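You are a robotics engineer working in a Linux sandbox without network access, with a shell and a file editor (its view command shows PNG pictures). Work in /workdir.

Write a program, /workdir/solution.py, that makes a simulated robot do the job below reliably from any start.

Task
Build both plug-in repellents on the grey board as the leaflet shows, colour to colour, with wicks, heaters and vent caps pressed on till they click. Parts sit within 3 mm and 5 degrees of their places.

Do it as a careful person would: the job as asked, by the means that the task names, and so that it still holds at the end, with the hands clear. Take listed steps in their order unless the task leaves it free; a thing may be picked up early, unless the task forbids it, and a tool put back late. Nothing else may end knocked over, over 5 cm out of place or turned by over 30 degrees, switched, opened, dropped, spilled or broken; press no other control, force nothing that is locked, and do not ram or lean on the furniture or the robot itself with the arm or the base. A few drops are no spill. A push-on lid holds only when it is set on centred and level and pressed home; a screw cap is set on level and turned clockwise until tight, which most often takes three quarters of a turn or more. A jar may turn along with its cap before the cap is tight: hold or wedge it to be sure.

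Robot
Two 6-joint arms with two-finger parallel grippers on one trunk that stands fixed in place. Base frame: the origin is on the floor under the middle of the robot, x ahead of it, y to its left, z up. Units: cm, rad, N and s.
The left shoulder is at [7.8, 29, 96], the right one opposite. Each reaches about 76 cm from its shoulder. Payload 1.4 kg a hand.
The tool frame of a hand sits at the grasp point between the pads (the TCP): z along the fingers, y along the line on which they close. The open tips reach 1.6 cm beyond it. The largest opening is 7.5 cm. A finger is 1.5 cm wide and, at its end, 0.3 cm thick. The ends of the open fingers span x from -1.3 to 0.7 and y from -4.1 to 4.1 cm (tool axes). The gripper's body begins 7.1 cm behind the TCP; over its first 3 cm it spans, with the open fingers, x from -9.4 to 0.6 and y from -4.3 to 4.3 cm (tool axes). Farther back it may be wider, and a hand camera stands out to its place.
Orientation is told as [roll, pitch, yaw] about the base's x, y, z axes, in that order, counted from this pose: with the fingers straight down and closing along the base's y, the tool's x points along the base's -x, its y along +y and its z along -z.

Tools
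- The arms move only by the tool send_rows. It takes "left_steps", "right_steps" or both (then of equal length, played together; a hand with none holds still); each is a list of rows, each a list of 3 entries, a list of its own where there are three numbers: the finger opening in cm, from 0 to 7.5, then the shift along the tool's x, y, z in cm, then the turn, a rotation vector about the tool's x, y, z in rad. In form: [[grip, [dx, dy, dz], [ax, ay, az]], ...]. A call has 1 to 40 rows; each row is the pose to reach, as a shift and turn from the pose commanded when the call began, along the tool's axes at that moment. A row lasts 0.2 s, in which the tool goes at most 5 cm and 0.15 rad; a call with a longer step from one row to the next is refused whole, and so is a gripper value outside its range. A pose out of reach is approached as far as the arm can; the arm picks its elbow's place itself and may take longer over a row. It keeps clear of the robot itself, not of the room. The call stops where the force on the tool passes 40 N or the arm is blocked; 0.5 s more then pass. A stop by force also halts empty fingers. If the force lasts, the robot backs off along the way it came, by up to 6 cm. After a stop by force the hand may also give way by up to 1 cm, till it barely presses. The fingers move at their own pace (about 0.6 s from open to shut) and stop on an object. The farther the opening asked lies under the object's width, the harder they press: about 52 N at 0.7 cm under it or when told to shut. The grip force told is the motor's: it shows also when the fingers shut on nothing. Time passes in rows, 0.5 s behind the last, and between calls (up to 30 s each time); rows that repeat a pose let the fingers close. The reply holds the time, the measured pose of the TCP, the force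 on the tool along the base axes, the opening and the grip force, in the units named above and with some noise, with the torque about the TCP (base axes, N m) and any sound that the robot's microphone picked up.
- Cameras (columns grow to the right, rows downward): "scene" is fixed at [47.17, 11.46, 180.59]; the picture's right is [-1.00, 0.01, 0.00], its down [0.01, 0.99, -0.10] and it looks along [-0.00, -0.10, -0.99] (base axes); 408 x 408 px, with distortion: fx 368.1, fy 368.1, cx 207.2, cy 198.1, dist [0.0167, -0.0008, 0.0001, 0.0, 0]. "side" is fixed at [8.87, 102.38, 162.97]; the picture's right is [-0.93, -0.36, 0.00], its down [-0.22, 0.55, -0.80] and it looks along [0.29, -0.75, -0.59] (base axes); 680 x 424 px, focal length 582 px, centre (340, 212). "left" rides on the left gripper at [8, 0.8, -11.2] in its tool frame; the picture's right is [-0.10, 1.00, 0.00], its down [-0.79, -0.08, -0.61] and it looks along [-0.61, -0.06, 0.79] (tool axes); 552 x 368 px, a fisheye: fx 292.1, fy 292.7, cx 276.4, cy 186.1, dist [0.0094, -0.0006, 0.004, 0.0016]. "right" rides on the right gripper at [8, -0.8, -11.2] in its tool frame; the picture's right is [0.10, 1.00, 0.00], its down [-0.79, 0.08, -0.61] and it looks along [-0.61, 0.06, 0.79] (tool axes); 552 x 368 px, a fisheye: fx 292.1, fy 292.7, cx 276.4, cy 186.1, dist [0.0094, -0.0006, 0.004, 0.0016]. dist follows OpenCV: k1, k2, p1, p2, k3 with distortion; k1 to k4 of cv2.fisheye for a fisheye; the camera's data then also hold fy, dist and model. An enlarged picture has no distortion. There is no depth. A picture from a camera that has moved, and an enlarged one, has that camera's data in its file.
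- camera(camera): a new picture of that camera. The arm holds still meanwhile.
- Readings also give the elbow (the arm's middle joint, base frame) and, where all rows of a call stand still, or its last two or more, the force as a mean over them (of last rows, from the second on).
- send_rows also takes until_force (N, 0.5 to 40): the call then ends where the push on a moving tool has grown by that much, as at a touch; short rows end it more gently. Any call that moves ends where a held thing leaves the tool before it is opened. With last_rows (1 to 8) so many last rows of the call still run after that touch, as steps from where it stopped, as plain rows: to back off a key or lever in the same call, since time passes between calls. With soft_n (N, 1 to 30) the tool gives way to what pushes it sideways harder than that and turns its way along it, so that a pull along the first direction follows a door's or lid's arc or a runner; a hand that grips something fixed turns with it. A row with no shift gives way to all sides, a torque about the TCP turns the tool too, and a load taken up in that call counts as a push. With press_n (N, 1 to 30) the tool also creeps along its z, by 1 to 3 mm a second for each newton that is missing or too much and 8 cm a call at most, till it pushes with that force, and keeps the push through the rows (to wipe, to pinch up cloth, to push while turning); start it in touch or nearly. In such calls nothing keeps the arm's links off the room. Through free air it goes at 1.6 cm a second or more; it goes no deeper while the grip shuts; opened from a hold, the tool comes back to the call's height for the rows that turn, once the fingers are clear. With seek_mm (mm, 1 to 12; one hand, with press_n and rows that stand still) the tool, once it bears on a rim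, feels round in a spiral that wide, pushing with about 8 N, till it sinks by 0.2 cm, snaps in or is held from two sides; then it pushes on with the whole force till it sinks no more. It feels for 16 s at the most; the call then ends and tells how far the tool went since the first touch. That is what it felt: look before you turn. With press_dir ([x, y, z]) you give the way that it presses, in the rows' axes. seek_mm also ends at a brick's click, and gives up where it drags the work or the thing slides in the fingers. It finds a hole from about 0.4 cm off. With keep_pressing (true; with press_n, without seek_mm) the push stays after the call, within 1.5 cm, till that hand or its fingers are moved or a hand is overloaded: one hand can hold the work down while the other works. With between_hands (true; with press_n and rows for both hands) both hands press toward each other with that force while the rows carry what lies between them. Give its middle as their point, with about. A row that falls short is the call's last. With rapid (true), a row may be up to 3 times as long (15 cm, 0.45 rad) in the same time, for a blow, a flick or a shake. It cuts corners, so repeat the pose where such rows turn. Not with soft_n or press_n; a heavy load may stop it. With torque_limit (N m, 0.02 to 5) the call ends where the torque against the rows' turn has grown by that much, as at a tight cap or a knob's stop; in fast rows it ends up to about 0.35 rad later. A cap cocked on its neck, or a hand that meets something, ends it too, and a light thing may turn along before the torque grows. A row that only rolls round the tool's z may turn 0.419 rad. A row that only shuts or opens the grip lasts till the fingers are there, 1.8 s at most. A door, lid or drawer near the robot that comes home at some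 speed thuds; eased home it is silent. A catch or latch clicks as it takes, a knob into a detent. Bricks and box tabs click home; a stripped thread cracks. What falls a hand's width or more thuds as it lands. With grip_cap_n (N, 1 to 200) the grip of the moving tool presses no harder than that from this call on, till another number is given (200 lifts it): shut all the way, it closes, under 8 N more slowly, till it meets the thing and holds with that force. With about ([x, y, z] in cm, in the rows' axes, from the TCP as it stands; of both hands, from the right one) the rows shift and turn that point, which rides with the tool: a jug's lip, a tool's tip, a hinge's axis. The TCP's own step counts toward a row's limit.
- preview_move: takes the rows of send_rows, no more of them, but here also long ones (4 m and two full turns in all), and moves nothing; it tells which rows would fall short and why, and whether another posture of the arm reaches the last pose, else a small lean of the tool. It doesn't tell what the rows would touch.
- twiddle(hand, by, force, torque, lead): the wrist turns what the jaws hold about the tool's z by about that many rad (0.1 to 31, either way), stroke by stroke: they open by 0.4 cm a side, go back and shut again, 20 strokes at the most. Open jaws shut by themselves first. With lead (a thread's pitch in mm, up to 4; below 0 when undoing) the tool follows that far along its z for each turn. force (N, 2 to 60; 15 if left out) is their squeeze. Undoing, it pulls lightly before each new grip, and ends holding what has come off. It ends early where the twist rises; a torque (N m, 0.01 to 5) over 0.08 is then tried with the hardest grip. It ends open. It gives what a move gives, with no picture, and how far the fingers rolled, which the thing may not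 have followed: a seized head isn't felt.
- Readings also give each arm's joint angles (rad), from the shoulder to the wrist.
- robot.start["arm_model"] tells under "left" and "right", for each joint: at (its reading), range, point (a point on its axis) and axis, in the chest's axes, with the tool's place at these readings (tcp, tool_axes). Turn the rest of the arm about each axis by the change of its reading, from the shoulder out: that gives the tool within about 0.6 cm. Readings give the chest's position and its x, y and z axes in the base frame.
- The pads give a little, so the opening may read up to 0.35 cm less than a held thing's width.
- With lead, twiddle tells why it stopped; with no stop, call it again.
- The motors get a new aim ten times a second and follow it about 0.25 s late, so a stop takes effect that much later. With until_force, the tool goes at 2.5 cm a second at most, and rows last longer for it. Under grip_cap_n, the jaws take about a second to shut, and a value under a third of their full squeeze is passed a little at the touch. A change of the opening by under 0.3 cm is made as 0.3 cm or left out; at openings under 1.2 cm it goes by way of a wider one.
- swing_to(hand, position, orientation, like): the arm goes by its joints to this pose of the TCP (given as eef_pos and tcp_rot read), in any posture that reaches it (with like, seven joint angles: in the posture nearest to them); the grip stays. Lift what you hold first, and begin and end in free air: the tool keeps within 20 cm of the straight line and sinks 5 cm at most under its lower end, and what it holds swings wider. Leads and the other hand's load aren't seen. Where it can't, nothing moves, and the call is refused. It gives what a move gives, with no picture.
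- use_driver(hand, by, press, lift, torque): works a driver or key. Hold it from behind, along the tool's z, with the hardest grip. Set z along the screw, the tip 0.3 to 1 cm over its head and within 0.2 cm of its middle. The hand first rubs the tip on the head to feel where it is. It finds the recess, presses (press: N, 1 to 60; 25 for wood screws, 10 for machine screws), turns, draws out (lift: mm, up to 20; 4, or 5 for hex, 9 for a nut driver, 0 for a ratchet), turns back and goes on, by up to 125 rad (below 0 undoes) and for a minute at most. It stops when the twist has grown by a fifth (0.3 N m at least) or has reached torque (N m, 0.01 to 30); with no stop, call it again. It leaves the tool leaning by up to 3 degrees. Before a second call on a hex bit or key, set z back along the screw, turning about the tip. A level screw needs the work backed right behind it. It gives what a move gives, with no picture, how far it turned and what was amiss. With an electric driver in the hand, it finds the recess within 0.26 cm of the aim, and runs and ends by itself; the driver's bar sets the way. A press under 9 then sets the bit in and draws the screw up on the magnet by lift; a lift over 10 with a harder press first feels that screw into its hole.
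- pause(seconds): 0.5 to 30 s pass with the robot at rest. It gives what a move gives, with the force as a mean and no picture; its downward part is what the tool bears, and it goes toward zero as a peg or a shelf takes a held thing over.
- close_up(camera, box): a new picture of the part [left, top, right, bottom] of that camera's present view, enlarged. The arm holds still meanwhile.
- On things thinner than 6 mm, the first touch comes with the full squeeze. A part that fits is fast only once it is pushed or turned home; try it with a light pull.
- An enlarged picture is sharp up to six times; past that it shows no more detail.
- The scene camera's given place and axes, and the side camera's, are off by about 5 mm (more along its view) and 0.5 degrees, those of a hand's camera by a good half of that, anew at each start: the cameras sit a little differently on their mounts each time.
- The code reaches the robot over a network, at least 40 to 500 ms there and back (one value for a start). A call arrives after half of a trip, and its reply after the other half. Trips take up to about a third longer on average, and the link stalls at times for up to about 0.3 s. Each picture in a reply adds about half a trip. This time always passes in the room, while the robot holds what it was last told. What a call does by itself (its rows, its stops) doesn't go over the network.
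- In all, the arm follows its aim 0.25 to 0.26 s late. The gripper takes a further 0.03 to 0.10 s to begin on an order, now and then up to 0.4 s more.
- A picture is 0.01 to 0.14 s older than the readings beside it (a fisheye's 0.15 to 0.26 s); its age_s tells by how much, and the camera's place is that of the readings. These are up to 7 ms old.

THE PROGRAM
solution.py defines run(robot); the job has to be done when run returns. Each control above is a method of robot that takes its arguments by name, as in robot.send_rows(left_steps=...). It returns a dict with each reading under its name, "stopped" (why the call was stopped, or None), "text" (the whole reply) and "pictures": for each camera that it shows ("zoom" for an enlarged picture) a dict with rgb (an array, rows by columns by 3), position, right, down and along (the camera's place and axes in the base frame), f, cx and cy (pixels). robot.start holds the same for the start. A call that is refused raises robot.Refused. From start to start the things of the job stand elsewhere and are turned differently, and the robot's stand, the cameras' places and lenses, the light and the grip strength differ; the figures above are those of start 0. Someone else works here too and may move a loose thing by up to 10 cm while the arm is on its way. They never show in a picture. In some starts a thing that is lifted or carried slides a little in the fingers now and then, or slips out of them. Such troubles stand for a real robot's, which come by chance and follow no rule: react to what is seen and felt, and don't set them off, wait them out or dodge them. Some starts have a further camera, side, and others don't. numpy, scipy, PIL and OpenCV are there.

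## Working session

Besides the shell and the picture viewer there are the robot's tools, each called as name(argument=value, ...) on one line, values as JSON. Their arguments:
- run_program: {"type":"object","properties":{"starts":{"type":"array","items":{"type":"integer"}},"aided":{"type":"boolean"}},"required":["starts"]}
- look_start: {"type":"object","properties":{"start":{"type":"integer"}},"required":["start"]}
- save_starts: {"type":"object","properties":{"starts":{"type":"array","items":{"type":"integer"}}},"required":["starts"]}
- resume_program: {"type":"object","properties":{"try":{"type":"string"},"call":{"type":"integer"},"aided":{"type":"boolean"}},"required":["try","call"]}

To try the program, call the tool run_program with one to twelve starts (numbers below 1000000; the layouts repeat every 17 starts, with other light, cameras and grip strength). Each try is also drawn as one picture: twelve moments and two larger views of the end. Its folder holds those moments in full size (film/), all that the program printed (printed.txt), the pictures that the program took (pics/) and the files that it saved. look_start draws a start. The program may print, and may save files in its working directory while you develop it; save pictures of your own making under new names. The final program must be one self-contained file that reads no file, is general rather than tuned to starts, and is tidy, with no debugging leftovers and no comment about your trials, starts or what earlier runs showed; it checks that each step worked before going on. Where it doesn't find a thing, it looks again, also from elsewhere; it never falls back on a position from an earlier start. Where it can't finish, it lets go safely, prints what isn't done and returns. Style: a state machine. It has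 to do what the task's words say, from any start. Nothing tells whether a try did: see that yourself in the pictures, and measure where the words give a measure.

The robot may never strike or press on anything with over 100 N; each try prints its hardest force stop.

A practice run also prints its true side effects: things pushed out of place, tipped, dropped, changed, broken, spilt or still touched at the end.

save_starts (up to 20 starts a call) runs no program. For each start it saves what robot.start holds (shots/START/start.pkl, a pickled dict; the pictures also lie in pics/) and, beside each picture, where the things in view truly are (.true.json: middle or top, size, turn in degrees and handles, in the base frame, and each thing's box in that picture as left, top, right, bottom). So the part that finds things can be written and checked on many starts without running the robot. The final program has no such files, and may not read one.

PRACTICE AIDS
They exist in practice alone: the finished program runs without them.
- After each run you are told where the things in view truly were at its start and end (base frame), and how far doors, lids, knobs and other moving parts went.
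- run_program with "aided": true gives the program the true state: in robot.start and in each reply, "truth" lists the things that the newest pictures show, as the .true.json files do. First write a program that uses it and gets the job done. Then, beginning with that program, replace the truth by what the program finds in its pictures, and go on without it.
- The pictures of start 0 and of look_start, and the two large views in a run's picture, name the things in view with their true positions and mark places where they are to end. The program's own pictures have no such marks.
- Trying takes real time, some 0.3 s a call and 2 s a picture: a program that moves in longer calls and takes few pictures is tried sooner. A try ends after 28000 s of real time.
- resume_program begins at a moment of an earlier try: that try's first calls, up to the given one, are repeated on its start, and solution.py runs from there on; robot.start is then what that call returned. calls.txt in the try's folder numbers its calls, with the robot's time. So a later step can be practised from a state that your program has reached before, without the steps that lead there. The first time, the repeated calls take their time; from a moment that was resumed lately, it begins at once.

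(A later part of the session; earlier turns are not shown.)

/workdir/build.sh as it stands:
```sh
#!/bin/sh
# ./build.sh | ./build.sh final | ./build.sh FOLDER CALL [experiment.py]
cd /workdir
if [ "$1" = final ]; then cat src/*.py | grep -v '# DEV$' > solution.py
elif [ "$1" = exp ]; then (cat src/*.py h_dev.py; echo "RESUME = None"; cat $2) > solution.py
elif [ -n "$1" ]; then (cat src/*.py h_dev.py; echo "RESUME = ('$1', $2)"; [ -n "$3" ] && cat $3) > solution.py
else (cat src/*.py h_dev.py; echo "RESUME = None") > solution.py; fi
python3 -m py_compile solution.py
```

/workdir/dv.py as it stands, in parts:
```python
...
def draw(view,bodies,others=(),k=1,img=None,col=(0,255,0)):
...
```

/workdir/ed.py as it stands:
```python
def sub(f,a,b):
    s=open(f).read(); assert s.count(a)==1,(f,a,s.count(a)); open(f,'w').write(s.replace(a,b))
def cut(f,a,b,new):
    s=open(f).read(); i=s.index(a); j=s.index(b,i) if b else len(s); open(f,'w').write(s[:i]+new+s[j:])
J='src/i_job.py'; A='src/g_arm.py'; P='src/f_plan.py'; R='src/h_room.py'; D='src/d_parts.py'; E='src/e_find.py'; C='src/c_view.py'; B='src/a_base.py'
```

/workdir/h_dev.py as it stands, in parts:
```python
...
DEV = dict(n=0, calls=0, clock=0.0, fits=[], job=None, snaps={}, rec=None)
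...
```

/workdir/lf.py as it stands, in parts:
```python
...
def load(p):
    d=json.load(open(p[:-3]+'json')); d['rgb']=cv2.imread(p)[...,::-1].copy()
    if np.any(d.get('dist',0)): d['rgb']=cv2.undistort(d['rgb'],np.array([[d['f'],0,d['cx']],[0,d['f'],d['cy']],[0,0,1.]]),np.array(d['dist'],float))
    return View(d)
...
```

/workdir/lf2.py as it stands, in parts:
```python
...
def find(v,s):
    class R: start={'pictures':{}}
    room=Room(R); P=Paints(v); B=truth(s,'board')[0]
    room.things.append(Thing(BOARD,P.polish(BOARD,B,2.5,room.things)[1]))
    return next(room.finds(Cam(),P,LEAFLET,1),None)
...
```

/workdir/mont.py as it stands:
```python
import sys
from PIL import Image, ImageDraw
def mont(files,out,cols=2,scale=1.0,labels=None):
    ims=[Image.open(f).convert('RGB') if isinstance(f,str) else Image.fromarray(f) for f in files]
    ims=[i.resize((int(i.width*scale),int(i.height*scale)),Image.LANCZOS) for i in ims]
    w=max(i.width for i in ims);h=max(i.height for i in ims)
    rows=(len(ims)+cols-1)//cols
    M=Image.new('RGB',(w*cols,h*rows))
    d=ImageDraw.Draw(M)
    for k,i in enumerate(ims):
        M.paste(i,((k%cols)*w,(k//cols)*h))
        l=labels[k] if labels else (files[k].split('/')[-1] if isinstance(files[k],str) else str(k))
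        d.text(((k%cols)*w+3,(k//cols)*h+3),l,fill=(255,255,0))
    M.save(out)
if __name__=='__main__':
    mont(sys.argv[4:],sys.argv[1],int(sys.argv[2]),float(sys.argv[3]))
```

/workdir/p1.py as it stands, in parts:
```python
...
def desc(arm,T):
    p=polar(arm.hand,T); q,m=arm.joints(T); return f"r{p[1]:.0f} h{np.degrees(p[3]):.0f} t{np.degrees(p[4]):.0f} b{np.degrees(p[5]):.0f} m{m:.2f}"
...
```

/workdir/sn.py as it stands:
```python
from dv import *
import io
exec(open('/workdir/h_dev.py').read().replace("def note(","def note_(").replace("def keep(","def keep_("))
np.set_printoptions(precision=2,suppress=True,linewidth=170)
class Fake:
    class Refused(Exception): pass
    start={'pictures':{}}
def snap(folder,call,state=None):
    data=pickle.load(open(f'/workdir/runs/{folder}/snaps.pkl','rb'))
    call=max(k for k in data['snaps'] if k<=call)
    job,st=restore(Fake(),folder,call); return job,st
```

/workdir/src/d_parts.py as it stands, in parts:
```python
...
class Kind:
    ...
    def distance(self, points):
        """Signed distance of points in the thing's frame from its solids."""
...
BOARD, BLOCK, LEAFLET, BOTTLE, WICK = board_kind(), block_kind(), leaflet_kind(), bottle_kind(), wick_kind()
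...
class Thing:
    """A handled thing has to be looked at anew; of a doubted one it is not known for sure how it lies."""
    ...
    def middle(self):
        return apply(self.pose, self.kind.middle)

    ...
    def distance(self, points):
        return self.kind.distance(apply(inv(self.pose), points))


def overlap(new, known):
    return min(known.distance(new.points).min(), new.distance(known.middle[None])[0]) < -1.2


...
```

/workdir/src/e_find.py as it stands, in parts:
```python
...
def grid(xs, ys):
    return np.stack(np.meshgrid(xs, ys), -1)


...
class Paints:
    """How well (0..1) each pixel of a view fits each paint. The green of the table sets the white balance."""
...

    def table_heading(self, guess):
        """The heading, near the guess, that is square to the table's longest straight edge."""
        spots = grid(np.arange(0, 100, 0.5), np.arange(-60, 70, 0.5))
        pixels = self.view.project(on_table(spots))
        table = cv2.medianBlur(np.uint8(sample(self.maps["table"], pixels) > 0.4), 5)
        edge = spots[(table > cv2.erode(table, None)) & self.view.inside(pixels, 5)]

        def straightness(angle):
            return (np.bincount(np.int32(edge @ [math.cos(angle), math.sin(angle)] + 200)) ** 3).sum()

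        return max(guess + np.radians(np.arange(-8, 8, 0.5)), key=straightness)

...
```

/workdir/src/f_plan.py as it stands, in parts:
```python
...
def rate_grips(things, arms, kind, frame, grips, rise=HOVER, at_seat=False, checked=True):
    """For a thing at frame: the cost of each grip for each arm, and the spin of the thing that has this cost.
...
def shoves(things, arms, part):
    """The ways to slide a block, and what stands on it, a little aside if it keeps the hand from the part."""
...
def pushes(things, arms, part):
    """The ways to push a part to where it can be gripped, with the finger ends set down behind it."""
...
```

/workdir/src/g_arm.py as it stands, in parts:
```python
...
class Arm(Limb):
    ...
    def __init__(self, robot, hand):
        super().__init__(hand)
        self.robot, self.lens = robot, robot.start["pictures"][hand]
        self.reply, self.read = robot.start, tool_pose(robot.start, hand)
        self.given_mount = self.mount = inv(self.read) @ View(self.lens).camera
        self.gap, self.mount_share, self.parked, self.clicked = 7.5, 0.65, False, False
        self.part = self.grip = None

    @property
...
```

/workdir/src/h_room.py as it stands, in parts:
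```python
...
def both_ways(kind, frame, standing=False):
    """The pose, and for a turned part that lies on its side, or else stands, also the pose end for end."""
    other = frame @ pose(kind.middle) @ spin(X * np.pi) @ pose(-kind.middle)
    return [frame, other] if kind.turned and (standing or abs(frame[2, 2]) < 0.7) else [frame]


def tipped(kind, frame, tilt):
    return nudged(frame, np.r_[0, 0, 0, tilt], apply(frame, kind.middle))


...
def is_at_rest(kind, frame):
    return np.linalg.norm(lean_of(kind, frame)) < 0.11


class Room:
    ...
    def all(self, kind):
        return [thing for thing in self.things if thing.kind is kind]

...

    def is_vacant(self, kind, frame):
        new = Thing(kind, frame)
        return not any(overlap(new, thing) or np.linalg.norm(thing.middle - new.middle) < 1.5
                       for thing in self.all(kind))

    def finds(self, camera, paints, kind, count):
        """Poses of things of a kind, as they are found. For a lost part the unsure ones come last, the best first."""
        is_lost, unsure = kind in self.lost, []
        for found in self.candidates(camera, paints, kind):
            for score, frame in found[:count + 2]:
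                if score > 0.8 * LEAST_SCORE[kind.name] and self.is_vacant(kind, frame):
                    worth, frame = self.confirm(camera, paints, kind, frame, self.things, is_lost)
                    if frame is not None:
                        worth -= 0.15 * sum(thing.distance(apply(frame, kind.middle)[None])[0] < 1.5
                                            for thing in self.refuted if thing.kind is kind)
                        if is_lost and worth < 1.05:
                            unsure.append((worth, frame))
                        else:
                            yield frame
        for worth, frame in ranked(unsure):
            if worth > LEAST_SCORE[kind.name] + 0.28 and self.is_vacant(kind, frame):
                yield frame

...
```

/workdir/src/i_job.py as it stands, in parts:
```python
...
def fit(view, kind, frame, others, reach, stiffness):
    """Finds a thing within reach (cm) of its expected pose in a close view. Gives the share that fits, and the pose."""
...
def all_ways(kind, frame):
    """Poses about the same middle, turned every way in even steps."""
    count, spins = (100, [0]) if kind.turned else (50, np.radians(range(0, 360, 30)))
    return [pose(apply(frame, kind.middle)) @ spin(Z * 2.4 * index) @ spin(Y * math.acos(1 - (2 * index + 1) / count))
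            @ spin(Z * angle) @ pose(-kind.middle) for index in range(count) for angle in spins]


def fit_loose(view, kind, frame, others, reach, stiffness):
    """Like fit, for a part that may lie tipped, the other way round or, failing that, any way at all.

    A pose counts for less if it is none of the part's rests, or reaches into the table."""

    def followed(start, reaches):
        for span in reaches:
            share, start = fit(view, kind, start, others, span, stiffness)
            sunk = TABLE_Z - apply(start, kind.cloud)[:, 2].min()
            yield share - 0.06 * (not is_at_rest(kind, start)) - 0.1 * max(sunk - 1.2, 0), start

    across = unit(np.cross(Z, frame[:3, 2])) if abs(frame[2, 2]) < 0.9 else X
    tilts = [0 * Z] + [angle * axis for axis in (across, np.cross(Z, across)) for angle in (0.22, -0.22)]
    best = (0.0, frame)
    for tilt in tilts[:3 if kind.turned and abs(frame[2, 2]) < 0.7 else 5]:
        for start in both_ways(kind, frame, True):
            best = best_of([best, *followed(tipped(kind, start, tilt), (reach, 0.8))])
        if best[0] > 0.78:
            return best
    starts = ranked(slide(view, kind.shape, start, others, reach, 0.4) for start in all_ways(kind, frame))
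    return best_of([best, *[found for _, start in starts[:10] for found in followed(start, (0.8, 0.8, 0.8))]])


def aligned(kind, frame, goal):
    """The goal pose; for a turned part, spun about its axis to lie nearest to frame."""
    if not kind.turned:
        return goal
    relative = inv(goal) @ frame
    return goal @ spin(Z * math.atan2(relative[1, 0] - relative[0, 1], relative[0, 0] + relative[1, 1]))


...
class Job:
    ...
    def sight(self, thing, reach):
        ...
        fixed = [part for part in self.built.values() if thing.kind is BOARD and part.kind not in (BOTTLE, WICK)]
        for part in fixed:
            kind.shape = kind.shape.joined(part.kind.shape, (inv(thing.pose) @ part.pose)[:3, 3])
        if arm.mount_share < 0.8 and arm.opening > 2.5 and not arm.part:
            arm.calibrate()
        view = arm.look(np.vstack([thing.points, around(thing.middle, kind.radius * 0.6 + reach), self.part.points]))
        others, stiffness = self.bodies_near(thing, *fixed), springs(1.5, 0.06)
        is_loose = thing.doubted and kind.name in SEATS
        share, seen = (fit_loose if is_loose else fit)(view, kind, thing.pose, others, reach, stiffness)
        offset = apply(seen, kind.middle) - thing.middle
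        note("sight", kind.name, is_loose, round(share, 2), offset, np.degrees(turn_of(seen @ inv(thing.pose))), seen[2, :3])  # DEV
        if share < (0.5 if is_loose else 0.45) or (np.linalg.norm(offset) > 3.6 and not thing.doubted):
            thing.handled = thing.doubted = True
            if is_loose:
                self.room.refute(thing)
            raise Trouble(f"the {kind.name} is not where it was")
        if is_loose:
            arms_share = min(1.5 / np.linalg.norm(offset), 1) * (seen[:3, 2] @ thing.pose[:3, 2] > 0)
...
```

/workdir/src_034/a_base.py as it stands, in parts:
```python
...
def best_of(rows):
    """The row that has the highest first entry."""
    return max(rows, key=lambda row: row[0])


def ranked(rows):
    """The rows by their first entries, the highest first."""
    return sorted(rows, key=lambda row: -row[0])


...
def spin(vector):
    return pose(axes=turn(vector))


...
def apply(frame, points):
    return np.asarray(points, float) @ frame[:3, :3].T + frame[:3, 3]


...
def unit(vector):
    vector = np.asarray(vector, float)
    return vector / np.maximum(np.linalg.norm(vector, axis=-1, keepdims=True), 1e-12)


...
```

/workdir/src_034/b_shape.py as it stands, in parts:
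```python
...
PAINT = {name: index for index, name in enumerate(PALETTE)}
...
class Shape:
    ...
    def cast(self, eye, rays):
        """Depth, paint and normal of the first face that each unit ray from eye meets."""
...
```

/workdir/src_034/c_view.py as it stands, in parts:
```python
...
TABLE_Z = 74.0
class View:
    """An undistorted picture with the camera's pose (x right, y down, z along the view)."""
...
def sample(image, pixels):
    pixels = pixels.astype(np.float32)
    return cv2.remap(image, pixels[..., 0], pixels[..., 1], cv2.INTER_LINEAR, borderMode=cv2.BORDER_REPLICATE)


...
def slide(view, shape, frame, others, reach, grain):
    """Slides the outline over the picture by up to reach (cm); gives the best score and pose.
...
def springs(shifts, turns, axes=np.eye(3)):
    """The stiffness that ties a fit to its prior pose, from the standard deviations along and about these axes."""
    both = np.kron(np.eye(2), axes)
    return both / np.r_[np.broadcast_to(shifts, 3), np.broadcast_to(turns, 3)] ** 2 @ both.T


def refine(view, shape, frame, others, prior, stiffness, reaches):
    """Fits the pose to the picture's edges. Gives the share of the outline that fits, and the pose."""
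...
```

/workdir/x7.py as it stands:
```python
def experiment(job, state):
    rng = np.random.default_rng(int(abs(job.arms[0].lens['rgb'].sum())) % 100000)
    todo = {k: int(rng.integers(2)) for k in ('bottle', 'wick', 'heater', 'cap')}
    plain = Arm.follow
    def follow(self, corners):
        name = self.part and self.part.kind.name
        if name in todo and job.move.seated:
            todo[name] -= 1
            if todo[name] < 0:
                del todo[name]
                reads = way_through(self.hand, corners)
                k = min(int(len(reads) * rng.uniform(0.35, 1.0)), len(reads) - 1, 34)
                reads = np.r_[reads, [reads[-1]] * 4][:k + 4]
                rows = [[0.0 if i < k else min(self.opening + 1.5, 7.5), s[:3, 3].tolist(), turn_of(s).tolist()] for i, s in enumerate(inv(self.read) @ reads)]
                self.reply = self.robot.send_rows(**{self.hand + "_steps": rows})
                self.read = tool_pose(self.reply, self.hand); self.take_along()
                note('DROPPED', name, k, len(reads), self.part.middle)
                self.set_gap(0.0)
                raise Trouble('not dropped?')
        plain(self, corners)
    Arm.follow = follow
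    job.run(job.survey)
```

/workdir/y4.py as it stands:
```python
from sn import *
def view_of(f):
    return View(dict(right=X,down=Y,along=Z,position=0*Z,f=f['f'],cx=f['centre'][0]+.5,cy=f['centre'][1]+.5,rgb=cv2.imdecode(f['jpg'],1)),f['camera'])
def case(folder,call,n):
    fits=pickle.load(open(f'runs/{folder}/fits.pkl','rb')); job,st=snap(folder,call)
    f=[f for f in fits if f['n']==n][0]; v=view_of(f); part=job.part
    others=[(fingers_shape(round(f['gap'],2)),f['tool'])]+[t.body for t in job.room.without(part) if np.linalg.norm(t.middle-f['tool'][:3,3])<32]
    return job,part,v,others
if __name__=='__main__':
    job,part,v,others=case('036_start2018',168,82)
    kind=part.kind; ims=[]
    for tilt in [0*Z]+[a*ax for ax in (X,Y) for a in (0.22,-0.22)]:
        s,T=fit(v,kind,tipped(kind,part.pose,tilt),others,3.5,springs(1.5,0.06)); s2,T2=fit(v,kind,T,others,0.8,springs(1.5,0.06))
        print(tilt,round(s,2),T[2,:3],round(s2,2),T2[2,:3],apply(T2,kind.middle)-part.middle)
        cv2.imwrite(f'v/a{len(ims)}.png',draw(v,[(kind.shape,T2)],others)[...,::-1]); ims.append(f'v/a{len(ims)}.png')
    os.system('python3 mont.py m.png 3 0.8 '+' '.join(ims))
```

```bash
cd /workdir && cat > y6.py <<'E'
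from sn import *
from p1 import desc
job,st=snap('037_start3003',152); room=job.room; part=job.part; arms=job.arms
for t in room.things[1:]: print(t.kind.name,t.middle.round(1),end='; ')
print(); print(part.pose, [ (a.tool-a.read)[:3,3] for a in arms], [a.offsets.round(3) for a in arms])
print([(round(d.cost,1),d.shift.round(1),d.moved[0].middle.round(0)) for d in shoves(room.things,arms,part)])
print([(round(d.cost,1),d.shift.round(1)) for d in pushes(room.things,arms,part)])
for things,name in ((room.things,'all'),([t for t in room.things if t.kind.name not in('block','heater')],'noblock'),([part],'none')):
    c,f=rate_grips(things,arms,WICK,part.pose,WICK.grips); i=np.argsort(c[0])[:4]
    print(name,[(round(c[0,k],1),WICK.grips[k].width,desc(arms[0],f[0,k]@WICK.grips[k].tool)) for k in i if c[0,k]<np.inf])
E
python3 y6.py; sed -n '/^class Limb/,$p' src/a_base.py; grep -n "def backward\|def inverse\|def solve" -A32 src/a_base.py | head -60
```

```text
board [49.8 13.3 77.2]; leaflet [68.4 -5.1 87.3]; block [67.7 19.6 76.3]; block [35.9 -1.4 76.3]; heater [69.7 17.1 79.7]; heater [38.4 -3.3 79.7]; cap [72.3 38.9 74.8]; cap [ 30.2 -11.3  74.8]; bottle [54.   9.3 77.9]; wick [77.5 20.9 75.2]; wall [ 83.8 -20.7 100. ]; bottle [48.9 19.1 77.9]; wick [74.9 21.4 75.1]; 
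[[ 0.    0.72  0.69 75.02]
 [-0.    0.69 -0.72 23.45]
 [-1.    0.    0.   75.15]
 [ 0.    0.    0.    1.  ]] [array([0.72, 0.14, 0.01]), array([0., 0., 0.])] [array([ 0.  ,  0.  ,  0.  ,  0.01,  0.02, -0.02]), array([0., 0., 0., 0., 0., 0.])]
[(np.float64(inf), array([0.3, 3.5, 0. ]), array([68., 20., 76.])), (np.float64(inf), array([-2.2,  2.7, -0. ]), array([68., 20., 76.])), (np.float64(inf), array([-3.5,  0.3, -0. ]), array([68., 20., 76.])), (np.float64(inf), array([-2.7, -2.2, -0. ]), array([68., 20., 76.]))]
[]
all []
noblock []
none [(np.float64(17.7), 0.7, 'r69 h-62 t49 b27 m0.08'), (np.float64(20.3), 0.7, 'r69 h-63 t46 b30 m0.09'), (np.float64(20.8), 0.7, 'r69 h-65 t48 b31 m0.13'), (np.float64(22.5), 0.7, 'r69 h-64 t50 b28 m0.12')]
class Limb:
    """An arm's kinematics in the frame of the room's model.

    Its readings are off that frame by offsets of the wrist's joints, and then by a shift and a twist."""

    def __init__(self, hand):
        self.hand, self.offsets, self.shift, self.twist = hand, np.zeros(6), np.zeros(3), np.eye(3)
        self.sightings, self.mishaps = [], []

    def bent(self, tools, offsets):
        q = inverse(self.hand, tools)[0]
        return forward(self.hand, q + offsets) @ np.linalg.solve(forward(self.hand, q), tools)

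    def as_read(self, tools):
        return self.bent(twisted(tools, -self.shift, self.twist.T), -self.offsets)

    def as_true(self, reads):
        return twisted(self.bent(reads, self.offsets), self.shift, self.twist)

    def joints(self, tools):
        return inverse(self.hand, twisted(tools, -self.shift, self.twist.T), self.offsets)

    def learn(self, read, tool):
        """Fits the offsets to the last sighting in each posture so far; shift and twist take up what is left."""
        q, spread = inverse(self.hand, read)[0], np.array([0.3, 0.3, 0.3, 0.012, 0.012, 0.03])
        here, nearby = forward(self.hand, q), forward(self.hand, q + 1e-4 * np.eye(6)[3:])
        slopes = [difference(moved, here) / 1e-4 for moved in nearby]
        self.sightings = [row for row in self.sightings if np.abs(row[0] - q).max() > 0.25]
        self.sightings.append((q, np.r_[slopes, np.eye(6)[:3], [difference(tool, read)]] / spread))
        system = np.hstack([np.eye(7, 6) / [0.035, 0.03, 0.035, 0.8, 0.8, 0.3]] + [rows for _, rows in self.sightings])
        self.offsets[3:] = np.linalg.lstsq(system[:6].T, system[6], rcond=None)[0][:3]
        rest = difference(tool, self.bent(read, self.offsets))
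        self.shift, self.twist = rest[:3], turn(rest[3:])
143:def inverse(hand, tools, offsets=0.0):
144-    """Joint angles, less their offsets, for one or many tool poses, and how far (rad) they stay from their limits."""
145-    axes = tools[..., :3, :3]
146-    wrist = tools[..., :3, 3] + axes @ WRIST_IN_TOOL - BASE[hand]
147-    heading = np.arctan2(wrist[..., 1], wrist[..., 0])
148-    cos, sin = np.cos(heading), np.sin(heading)
149-    ahead = cos[..., None] * axes[..., 0, :] + sin[..., None] * axes[..., 1, :]
150-    aside = -sin[..., None] * axes[..., 0, :] + cos[..., None] * axes[..., 1, :]
151-    pitch = np.mod(np.arctan2(ahead[..., 2], axes[..., 2, 2]) + 0.8, 2 * np.pi) - 0.8
152-    yaw = -np.arcsin(np.clip(aside[..., 2], -1, 1))
153-    roll = np.arctan2(aside[..., 0], aside[..., 1])
154-    reach = np.hypot(wrist[..., 0], wrist[..., 1]) - SHOULDER - WRIST * np.sin(pitch)
155-    rise = wrist[..., 2] - WRIST * np.cos(pitch)
156-    shoulder, elbow = bend_to(reach, rise)
157-    q = np.stack([heading, shoulder, elbow, pitch - shoulder - elbow, yaw, roll], -1) - offsets
158-    room = np.minimum(q - LOW, HIGH - q)
159-    room[..., 2] = np.minimum((UPPER + FORE - np.hypot(reach, rise)) / 10.0, HIGH[2] - elbow)
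160-    room[..., 4] -= 0.15
161-    return q, room.min(-1)
162-
163-
164-def yielding(hand, tool, point, force):
165-    """The step, in the tool's frame, by which a force (N) at a point of the tool bends the soft joints."""
166-    q = inverse(hand, tool)[0]
167-    here, local = forward(hand, q), apply(inv(tool), point)
168-    slopes = (placed(forward(hand, q + 1e-4 * np.eye(6)), local[None])[:, 0] - apply(here, local)) / 1e-2
169-    return inv(here) @ forward(hand, q + slopes @ force / STIFFNESS)
170-
171-
172-def tool_pose(reply, hand):
173-    axes = Rotation.from_euler("xyz", reply[hand + "_tcp_rot"]).as_matrix() @ np.diag([-1.0, 1.0, -1.0])
174-    return pose(reply[hand + "_eef_pos"], axes)
175-
```

```bash
cd /workdir && cat > e53.py <<'E'
from ed import *
cut(R,'    def is_vacant(','    def finds(','''    def is_vacant(self, kind, frame):
        new = Thing(kind, frame)
        return not any(overlap(new, thing) or thing.distance(new.middle[None])[0] < 1.0 for thing in self.all(kind))

''')
E
python3 e53.py; grep -E "^\[(14[7-9]|15[0-9]|16[0-2]) " runs/037_start3006/notes.txt | grep "confirm heater" | sort -k6 -n -r | head -8 | cut -c1-120; cd runs/037_start3006; python3 ../../mont.py ../../m.png 3 0.8 $(ls fit188_* | head -1) $(ls fit194_* | tail -1) $(ls fit202_* | tail -1) $(ls fit204_* | tail -1) $(ls fit227_* | head -1) $(ls fit146_*board* | head -1)
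```

```text
[161 274s 1048] confirm heater 0.68 0.19 [52.7  16.97 80.49] [-0.92  0.32  0.23]
[161 274s 1044] confirm heater 0.68 0.2 [53.26 16.87 80.8 ] [-0.95  0.3   0.02]
[159 274s 1018] confirm heater 0.68 0.24 [53.24 17.07 80.51] [-0.92  0.33  0.21]
[159 274s 1011] confirm heater 0.68 0.19 [53.36 16.93 80.66] [-0.89  0.36  0.29]
[156 274s 979] confirm heater 0.68 0.37 [53.39 17.45 79.15] [-0.99 -0.11 -0.  ]
[156 274s 976] confirm heater 0.68 0.33 [53.31 17.75 79.02] [-0.89 -0.43 -0.14]
[152 274s 933] confirm heater 0.68 0.28 [53.29 17.2  80.61] [-0.94  0.31  0.12]
[161 274s 1045] confirm heater 0.67 0.09 [52.   16.3  79.97] [ 0. -1.  0.]
```

View /workdir/m.png

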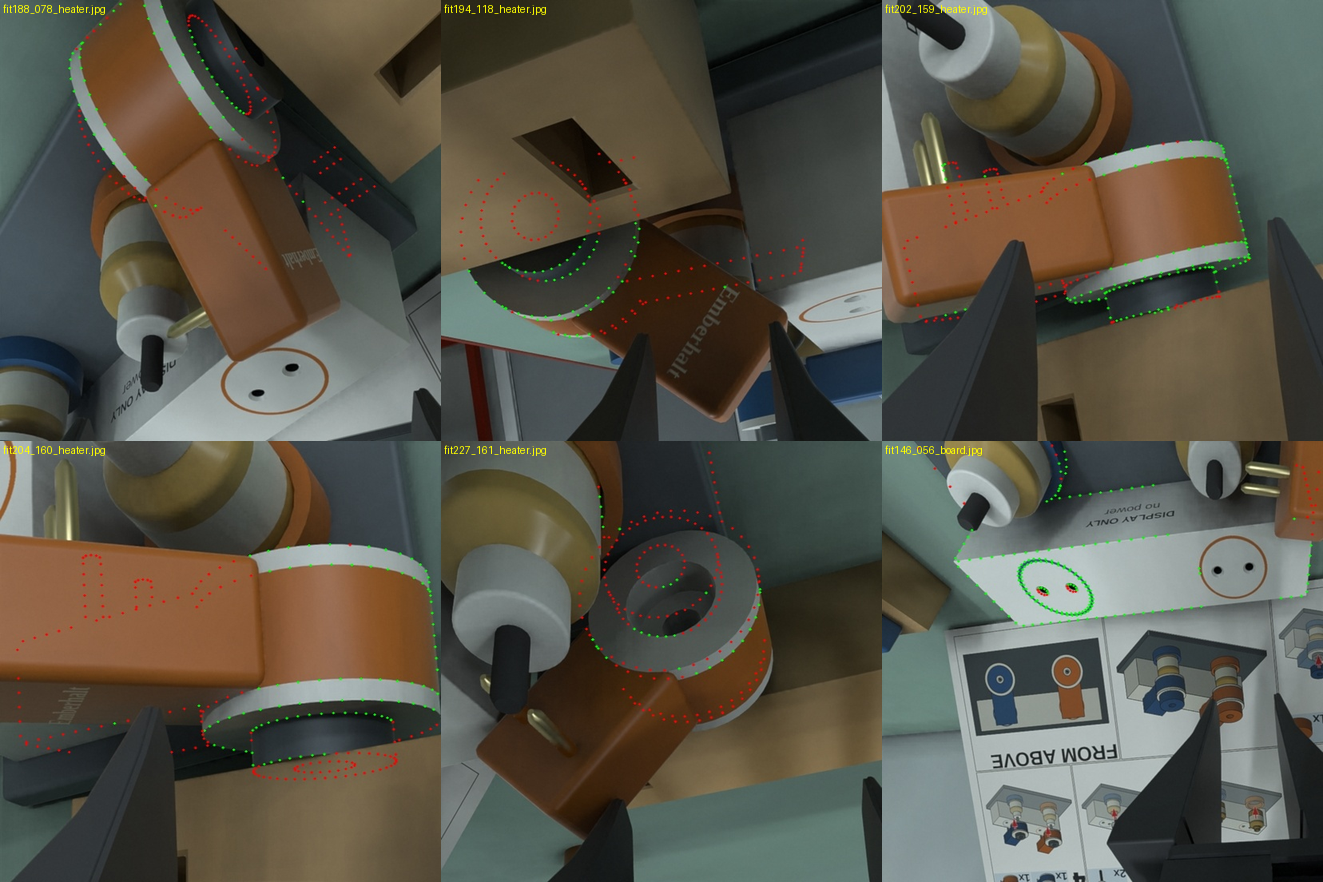

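```bash
cd /workdir && cat > y7.py <<'E'
from y4 import *
ims=[]
for folder,call,n in (('037_start3006',185,78),('037_start3006',192,118),('037_start3006',200,159),('037_start3006',200,160),('036_start2018',170,124),('036_start2018',168,82)):
    job,part,v,others=case(folder,call,n); kind=part.kind
    f=[f for f in pickle.load(open(f'runs/{folder}/fits.pkl','rb')) if f['n']==n][0]; T=f['frame']; st=springs(1.5,0.06); t0=time.time()
    rows=[]
    for a in range(0,360,12):
        S=T@spin(Z*np.radians(a)); s,F=refine(v,kind.shape,S,others,S,st,(0.45,0.3,0.2,0.1,0.05)); rows.append((s,F,a))
    print(n,round(time.time()-t0),[(round(float(s),2),a) for s,F,a in ranked(rows)[:6]],round(rows[0][0],2))
    cv2.imwrite(f'v/a{len(ims)}.png',draw(v,[(kind.shape,ranked(rows)[0][1])],others)[...,::-1]); ims.append(f'v/a{len(ims)}.png')
os.system('python3 mont.py m.png 3 0.8 '+' '.join(ims))
E
python3 y7.py
```

```text
78 2 [(0.43, 240), (0.43, 288), (0.43, 324), (0.43, 216), (0.42, 276), (0.42, 300)] 0.39
118 2 [(0.48, 312), (0.4, 324), (0.38, 12), (0.38, 24), (0.38, 336), (0.38, 348)] 0.37
159 2 [(0.72, 60), (0.72, 48), (0.71, 72), (0.67, 84), (0.67, 312), (0.66, 324)] 0.6
160 2 [(0.55, 312), (0.54, 72), (0.53, 84), (0.52, 300), (0.52, 96), (0.52, 60)] 0.45
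124 2 [(0.75, 12), (0.75, 0), (0.74, 132), (0.74, 156), (0.73, 144), (0.73, 168)] 0.75
82 2 [(0.74, 0), (0.73, 60), (0.72, 312), (0.71, 336), (0.71, 324), (0.7, 72)] 0.74
```

View /workdir/m.png

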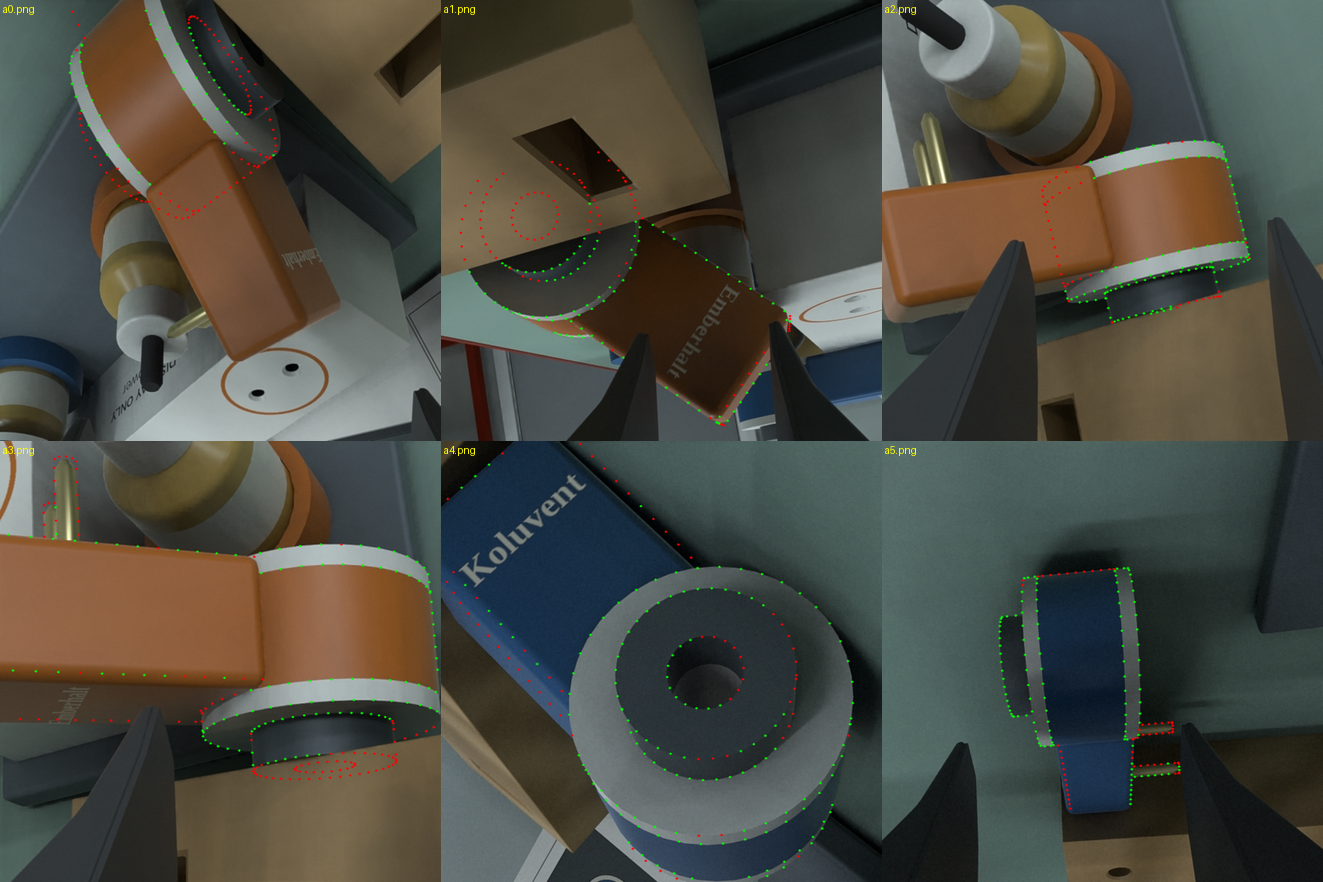

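```bash
cd /workdir && cat > e54.py <<'E'
from ed import *
sub(E,'''    def table_heading(self, guess):''','''    def coverage(self, kind, frame, others):
        """The share of a thing's main paint in the picture that a pose explains, less what it claims wrongly."""
        view, name = self.view, kind.paints[0]
        pixels = grid(*[np.arange(4.0, size, 12) for size in view.size])
        fits, pixels = sample(self.maps[name], pixels).ravel(), pixels.reshape(-1, 2)
        depth, paint, _ = view.cast([(kind.shape, frame)], pixels)
        mine = np.flatnonzero(paint == PAINT[name])
        mine = mine[depth[mine] < view.cast(others, pixels[mine])[0] + 2]
        return (1.5 * fits[mine] - 0.5).sum() / max(fits.sum(), len(mine), 1)

    def table_heading(self, guess):''')
sub(A,'''        self.part = self.grip = None
''','''        self.table, self.part, self.grip = Paints(View(self.lens)).table, None, None
''')
cut(J,'def fit_loose(','def aligned(','''def fit_loose(paints, kind, frame, others, reach, stiffness):
    """Like fit, for a part that may lie tipped, the other way round or, failing that, any way at all.

    A pose counts for less if it is none of the part's rests, reaches into the table or leaves its colour unexplained."""
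    view, found = paints.view, []

    def follow(start, *reaches):
        for span in reaches:
            share, start = fit(view, kind, start, others, span, stiffness)
            sunk = TABLE_Z - apply(start, kind.cloud)[:, 2].min()
            share -= 0.06 * (not is_at_rest(kind, start)) + 0.1 * max(sunk - 1.2, 0)
            found.append((share + (0 if kind.turned else 0.5 * (paints.coverage(kind, start, others) - 0.7)), start))

    across = unit(np.cross(Z, frame[:3, 2])) if abs(frame[2, 2]) < 0.9 else X
    tilts = [0 * Z] + [angle * axis for axis in (across, np.cross(Z, across)) for angle in (0.22, -0.22)]
    for tilt in tilts[:3 if kind.turned and abs(frame[2, 2]) < 0.7 else 5]:
        for start in both_ways(kind, frame, True):
            follow(tipped(kind, start, tilt), reach, 0.8)
        if best_of(found)[0] > 0.78:
            return best_of(found)
    for _, start in ranked(slide(view, kind.shape, start, others, reach, 0.4) for start in all_ways(kind, frame))[:10]:
        follow(start, 0.8, 0.8, 0.8)
    for _, drum in [] if kind.turned else ranked(found)[:12:4]:
        spun = [drum @ spin(Z * angle) for angle in np.radians(range(0, 360, 8))]
        follow(max(spun, key=lambda start: paints.coverage(kind, start, others)), 0.8, 0.8)
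    return best_of(found)


''')
sub(J,'''        share, seen = (fit_loose if is_loose else fit)(view, kind, thing.pose, others, reach, stiffness)
''','''        find = functools.partial(fit_loose, Paints(view, arm.table)) if is_loose else functools.partial(fit, view)
        share, seen = find(kind, thing.pose, others, reach, stiffness)
''')
E
python3 e54.py; cat > y8.py <<'E'
from y4 import *
ims=[]
CASES=(('037_start3006',185,78),('037_start3006',192,118),('037_start3006',200,159),('037_start3006',225,161),('036_start2018',170,124),('036_start2018',168,82))
for folder,call,n in CASES[int(sys.argv[1])::2]:
    job,part,v,others=case(folder,call,n); kind=part.kind; t0=time.time()
    hand=job.move.arm.hand if job.move else 'left'
    f=[f for f in pickle.load(open(f'runs/{folder}/fits.pkl','rb')) if f['n']==n][0]
    hand=snap(folder,int(glob.glob(f'runs/{folder}/fit*_{n:03d}_*')[0].split('/fit')[1][:3]))[0].arm.hand
    P=Paints(v,Paints(View(DEV['lens'][hand])).table)
    s,T=fit_loose(P,kind,part.pose,others,3.5,springs(1.5,0.06))
    print(n,hand,round(time.time()-t0),round(s,2),'cov',round(P.coverage(kind,T,others),2),T[2,:3],apply(T,kind.middle))
    im=draw(v,[(kind.shape,T)],others); m=np.uint8(P.maps[kind.paints[0]]*255); im[:138,:138]=cv2.resize(m,(138,138))[...,None]
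    cv2.imwrite(f'v/a{CASES.index((folder,call,n))}.png',im[...,::-1])
E
python3 y8.py 0 & python3 y8.py 1; wait; python3 mont.py m.png 3 0.8 v/a[0-5].png
```

```text
118 left 38 0.36 cov 0.56 [ 0.78  0.63 -0.  ] [52.55 16.75 81.21]
161 left 39 0.42 cov 0.62 [0.7  0.7  0.15] [52.56 16.46 83.3 ]
82 left 1 0.81 cov 0.84 [-1.  -0.1  0. ] [44.05 -7.02 76.32]
78 left 40 0.63 cov 0.54 [ 0.72  0.69 -0.01] [52.38 17.07 78.94]
159 left 48 0.57 cov 0.56 [ 0.79  0.59 -0.16] [53.13 17.29 82.81]
124 left 5 0.82 cov 0.7 [-1.   -0.09  0.  ] [44.01 -6.54 78.  ]
```

View /workdir/m.png

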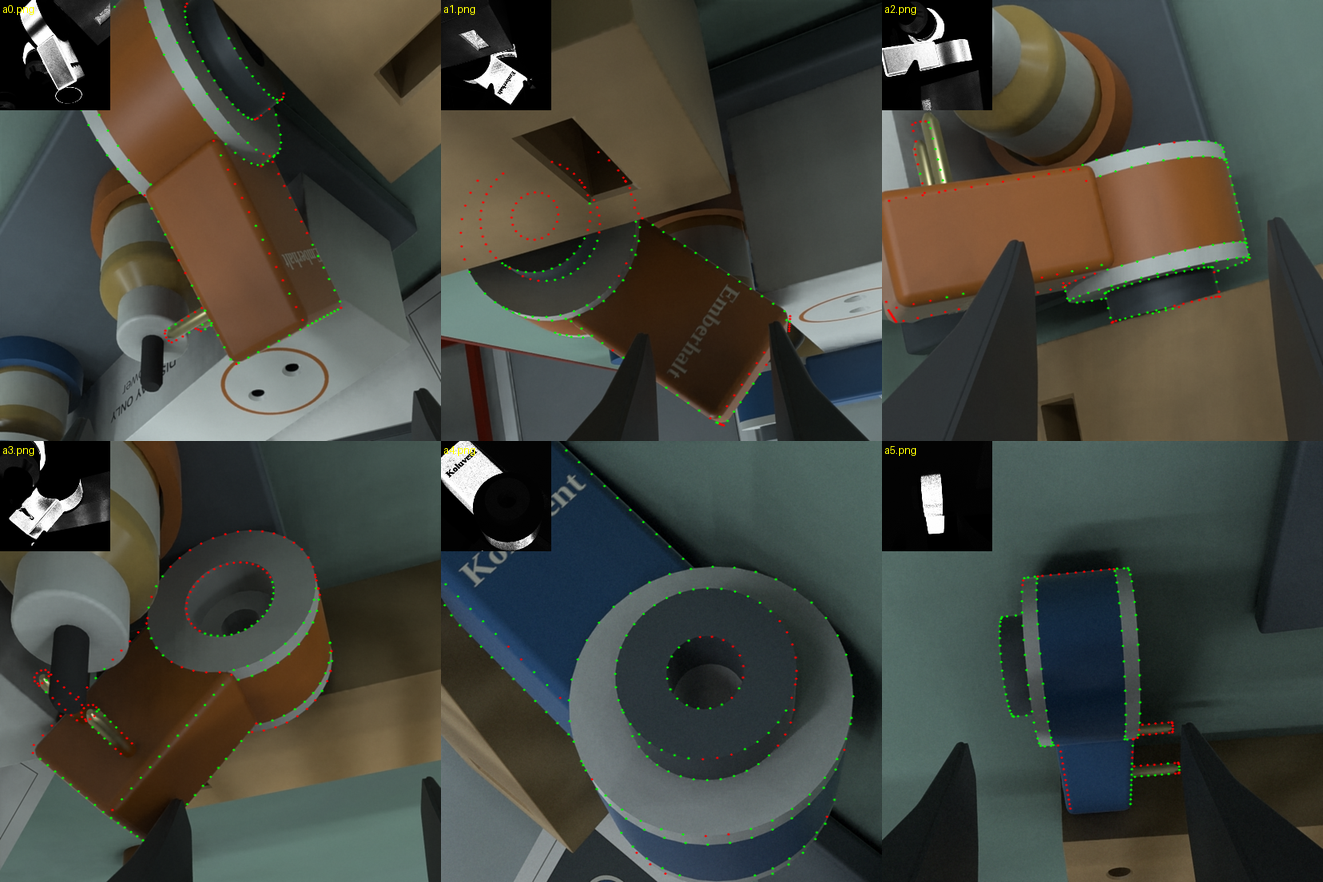

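```bash
cd /workdir && python3 - <<'E'
from ed import *
sub(J,"(paints.coverage(kind, start, others) - 0.7)","(paints.coverage(kind, start, others) - 0.6)")
sub(J,'''    A pose counts for less if it is none of the part's rests, reaches into the table or leaves its colour unexplained."""''','''    A pose counts for less if it is no rest or reaches into the table. A heater's plug shows best by its colour."""''')
E
./build.sh final && python3 lint.py solution.py; ./build.sh exp x7.py && cp -r src src_038
```

```text
unused def __len__
attrs never read set()
undefined set()
long lines 1 of 2264
```

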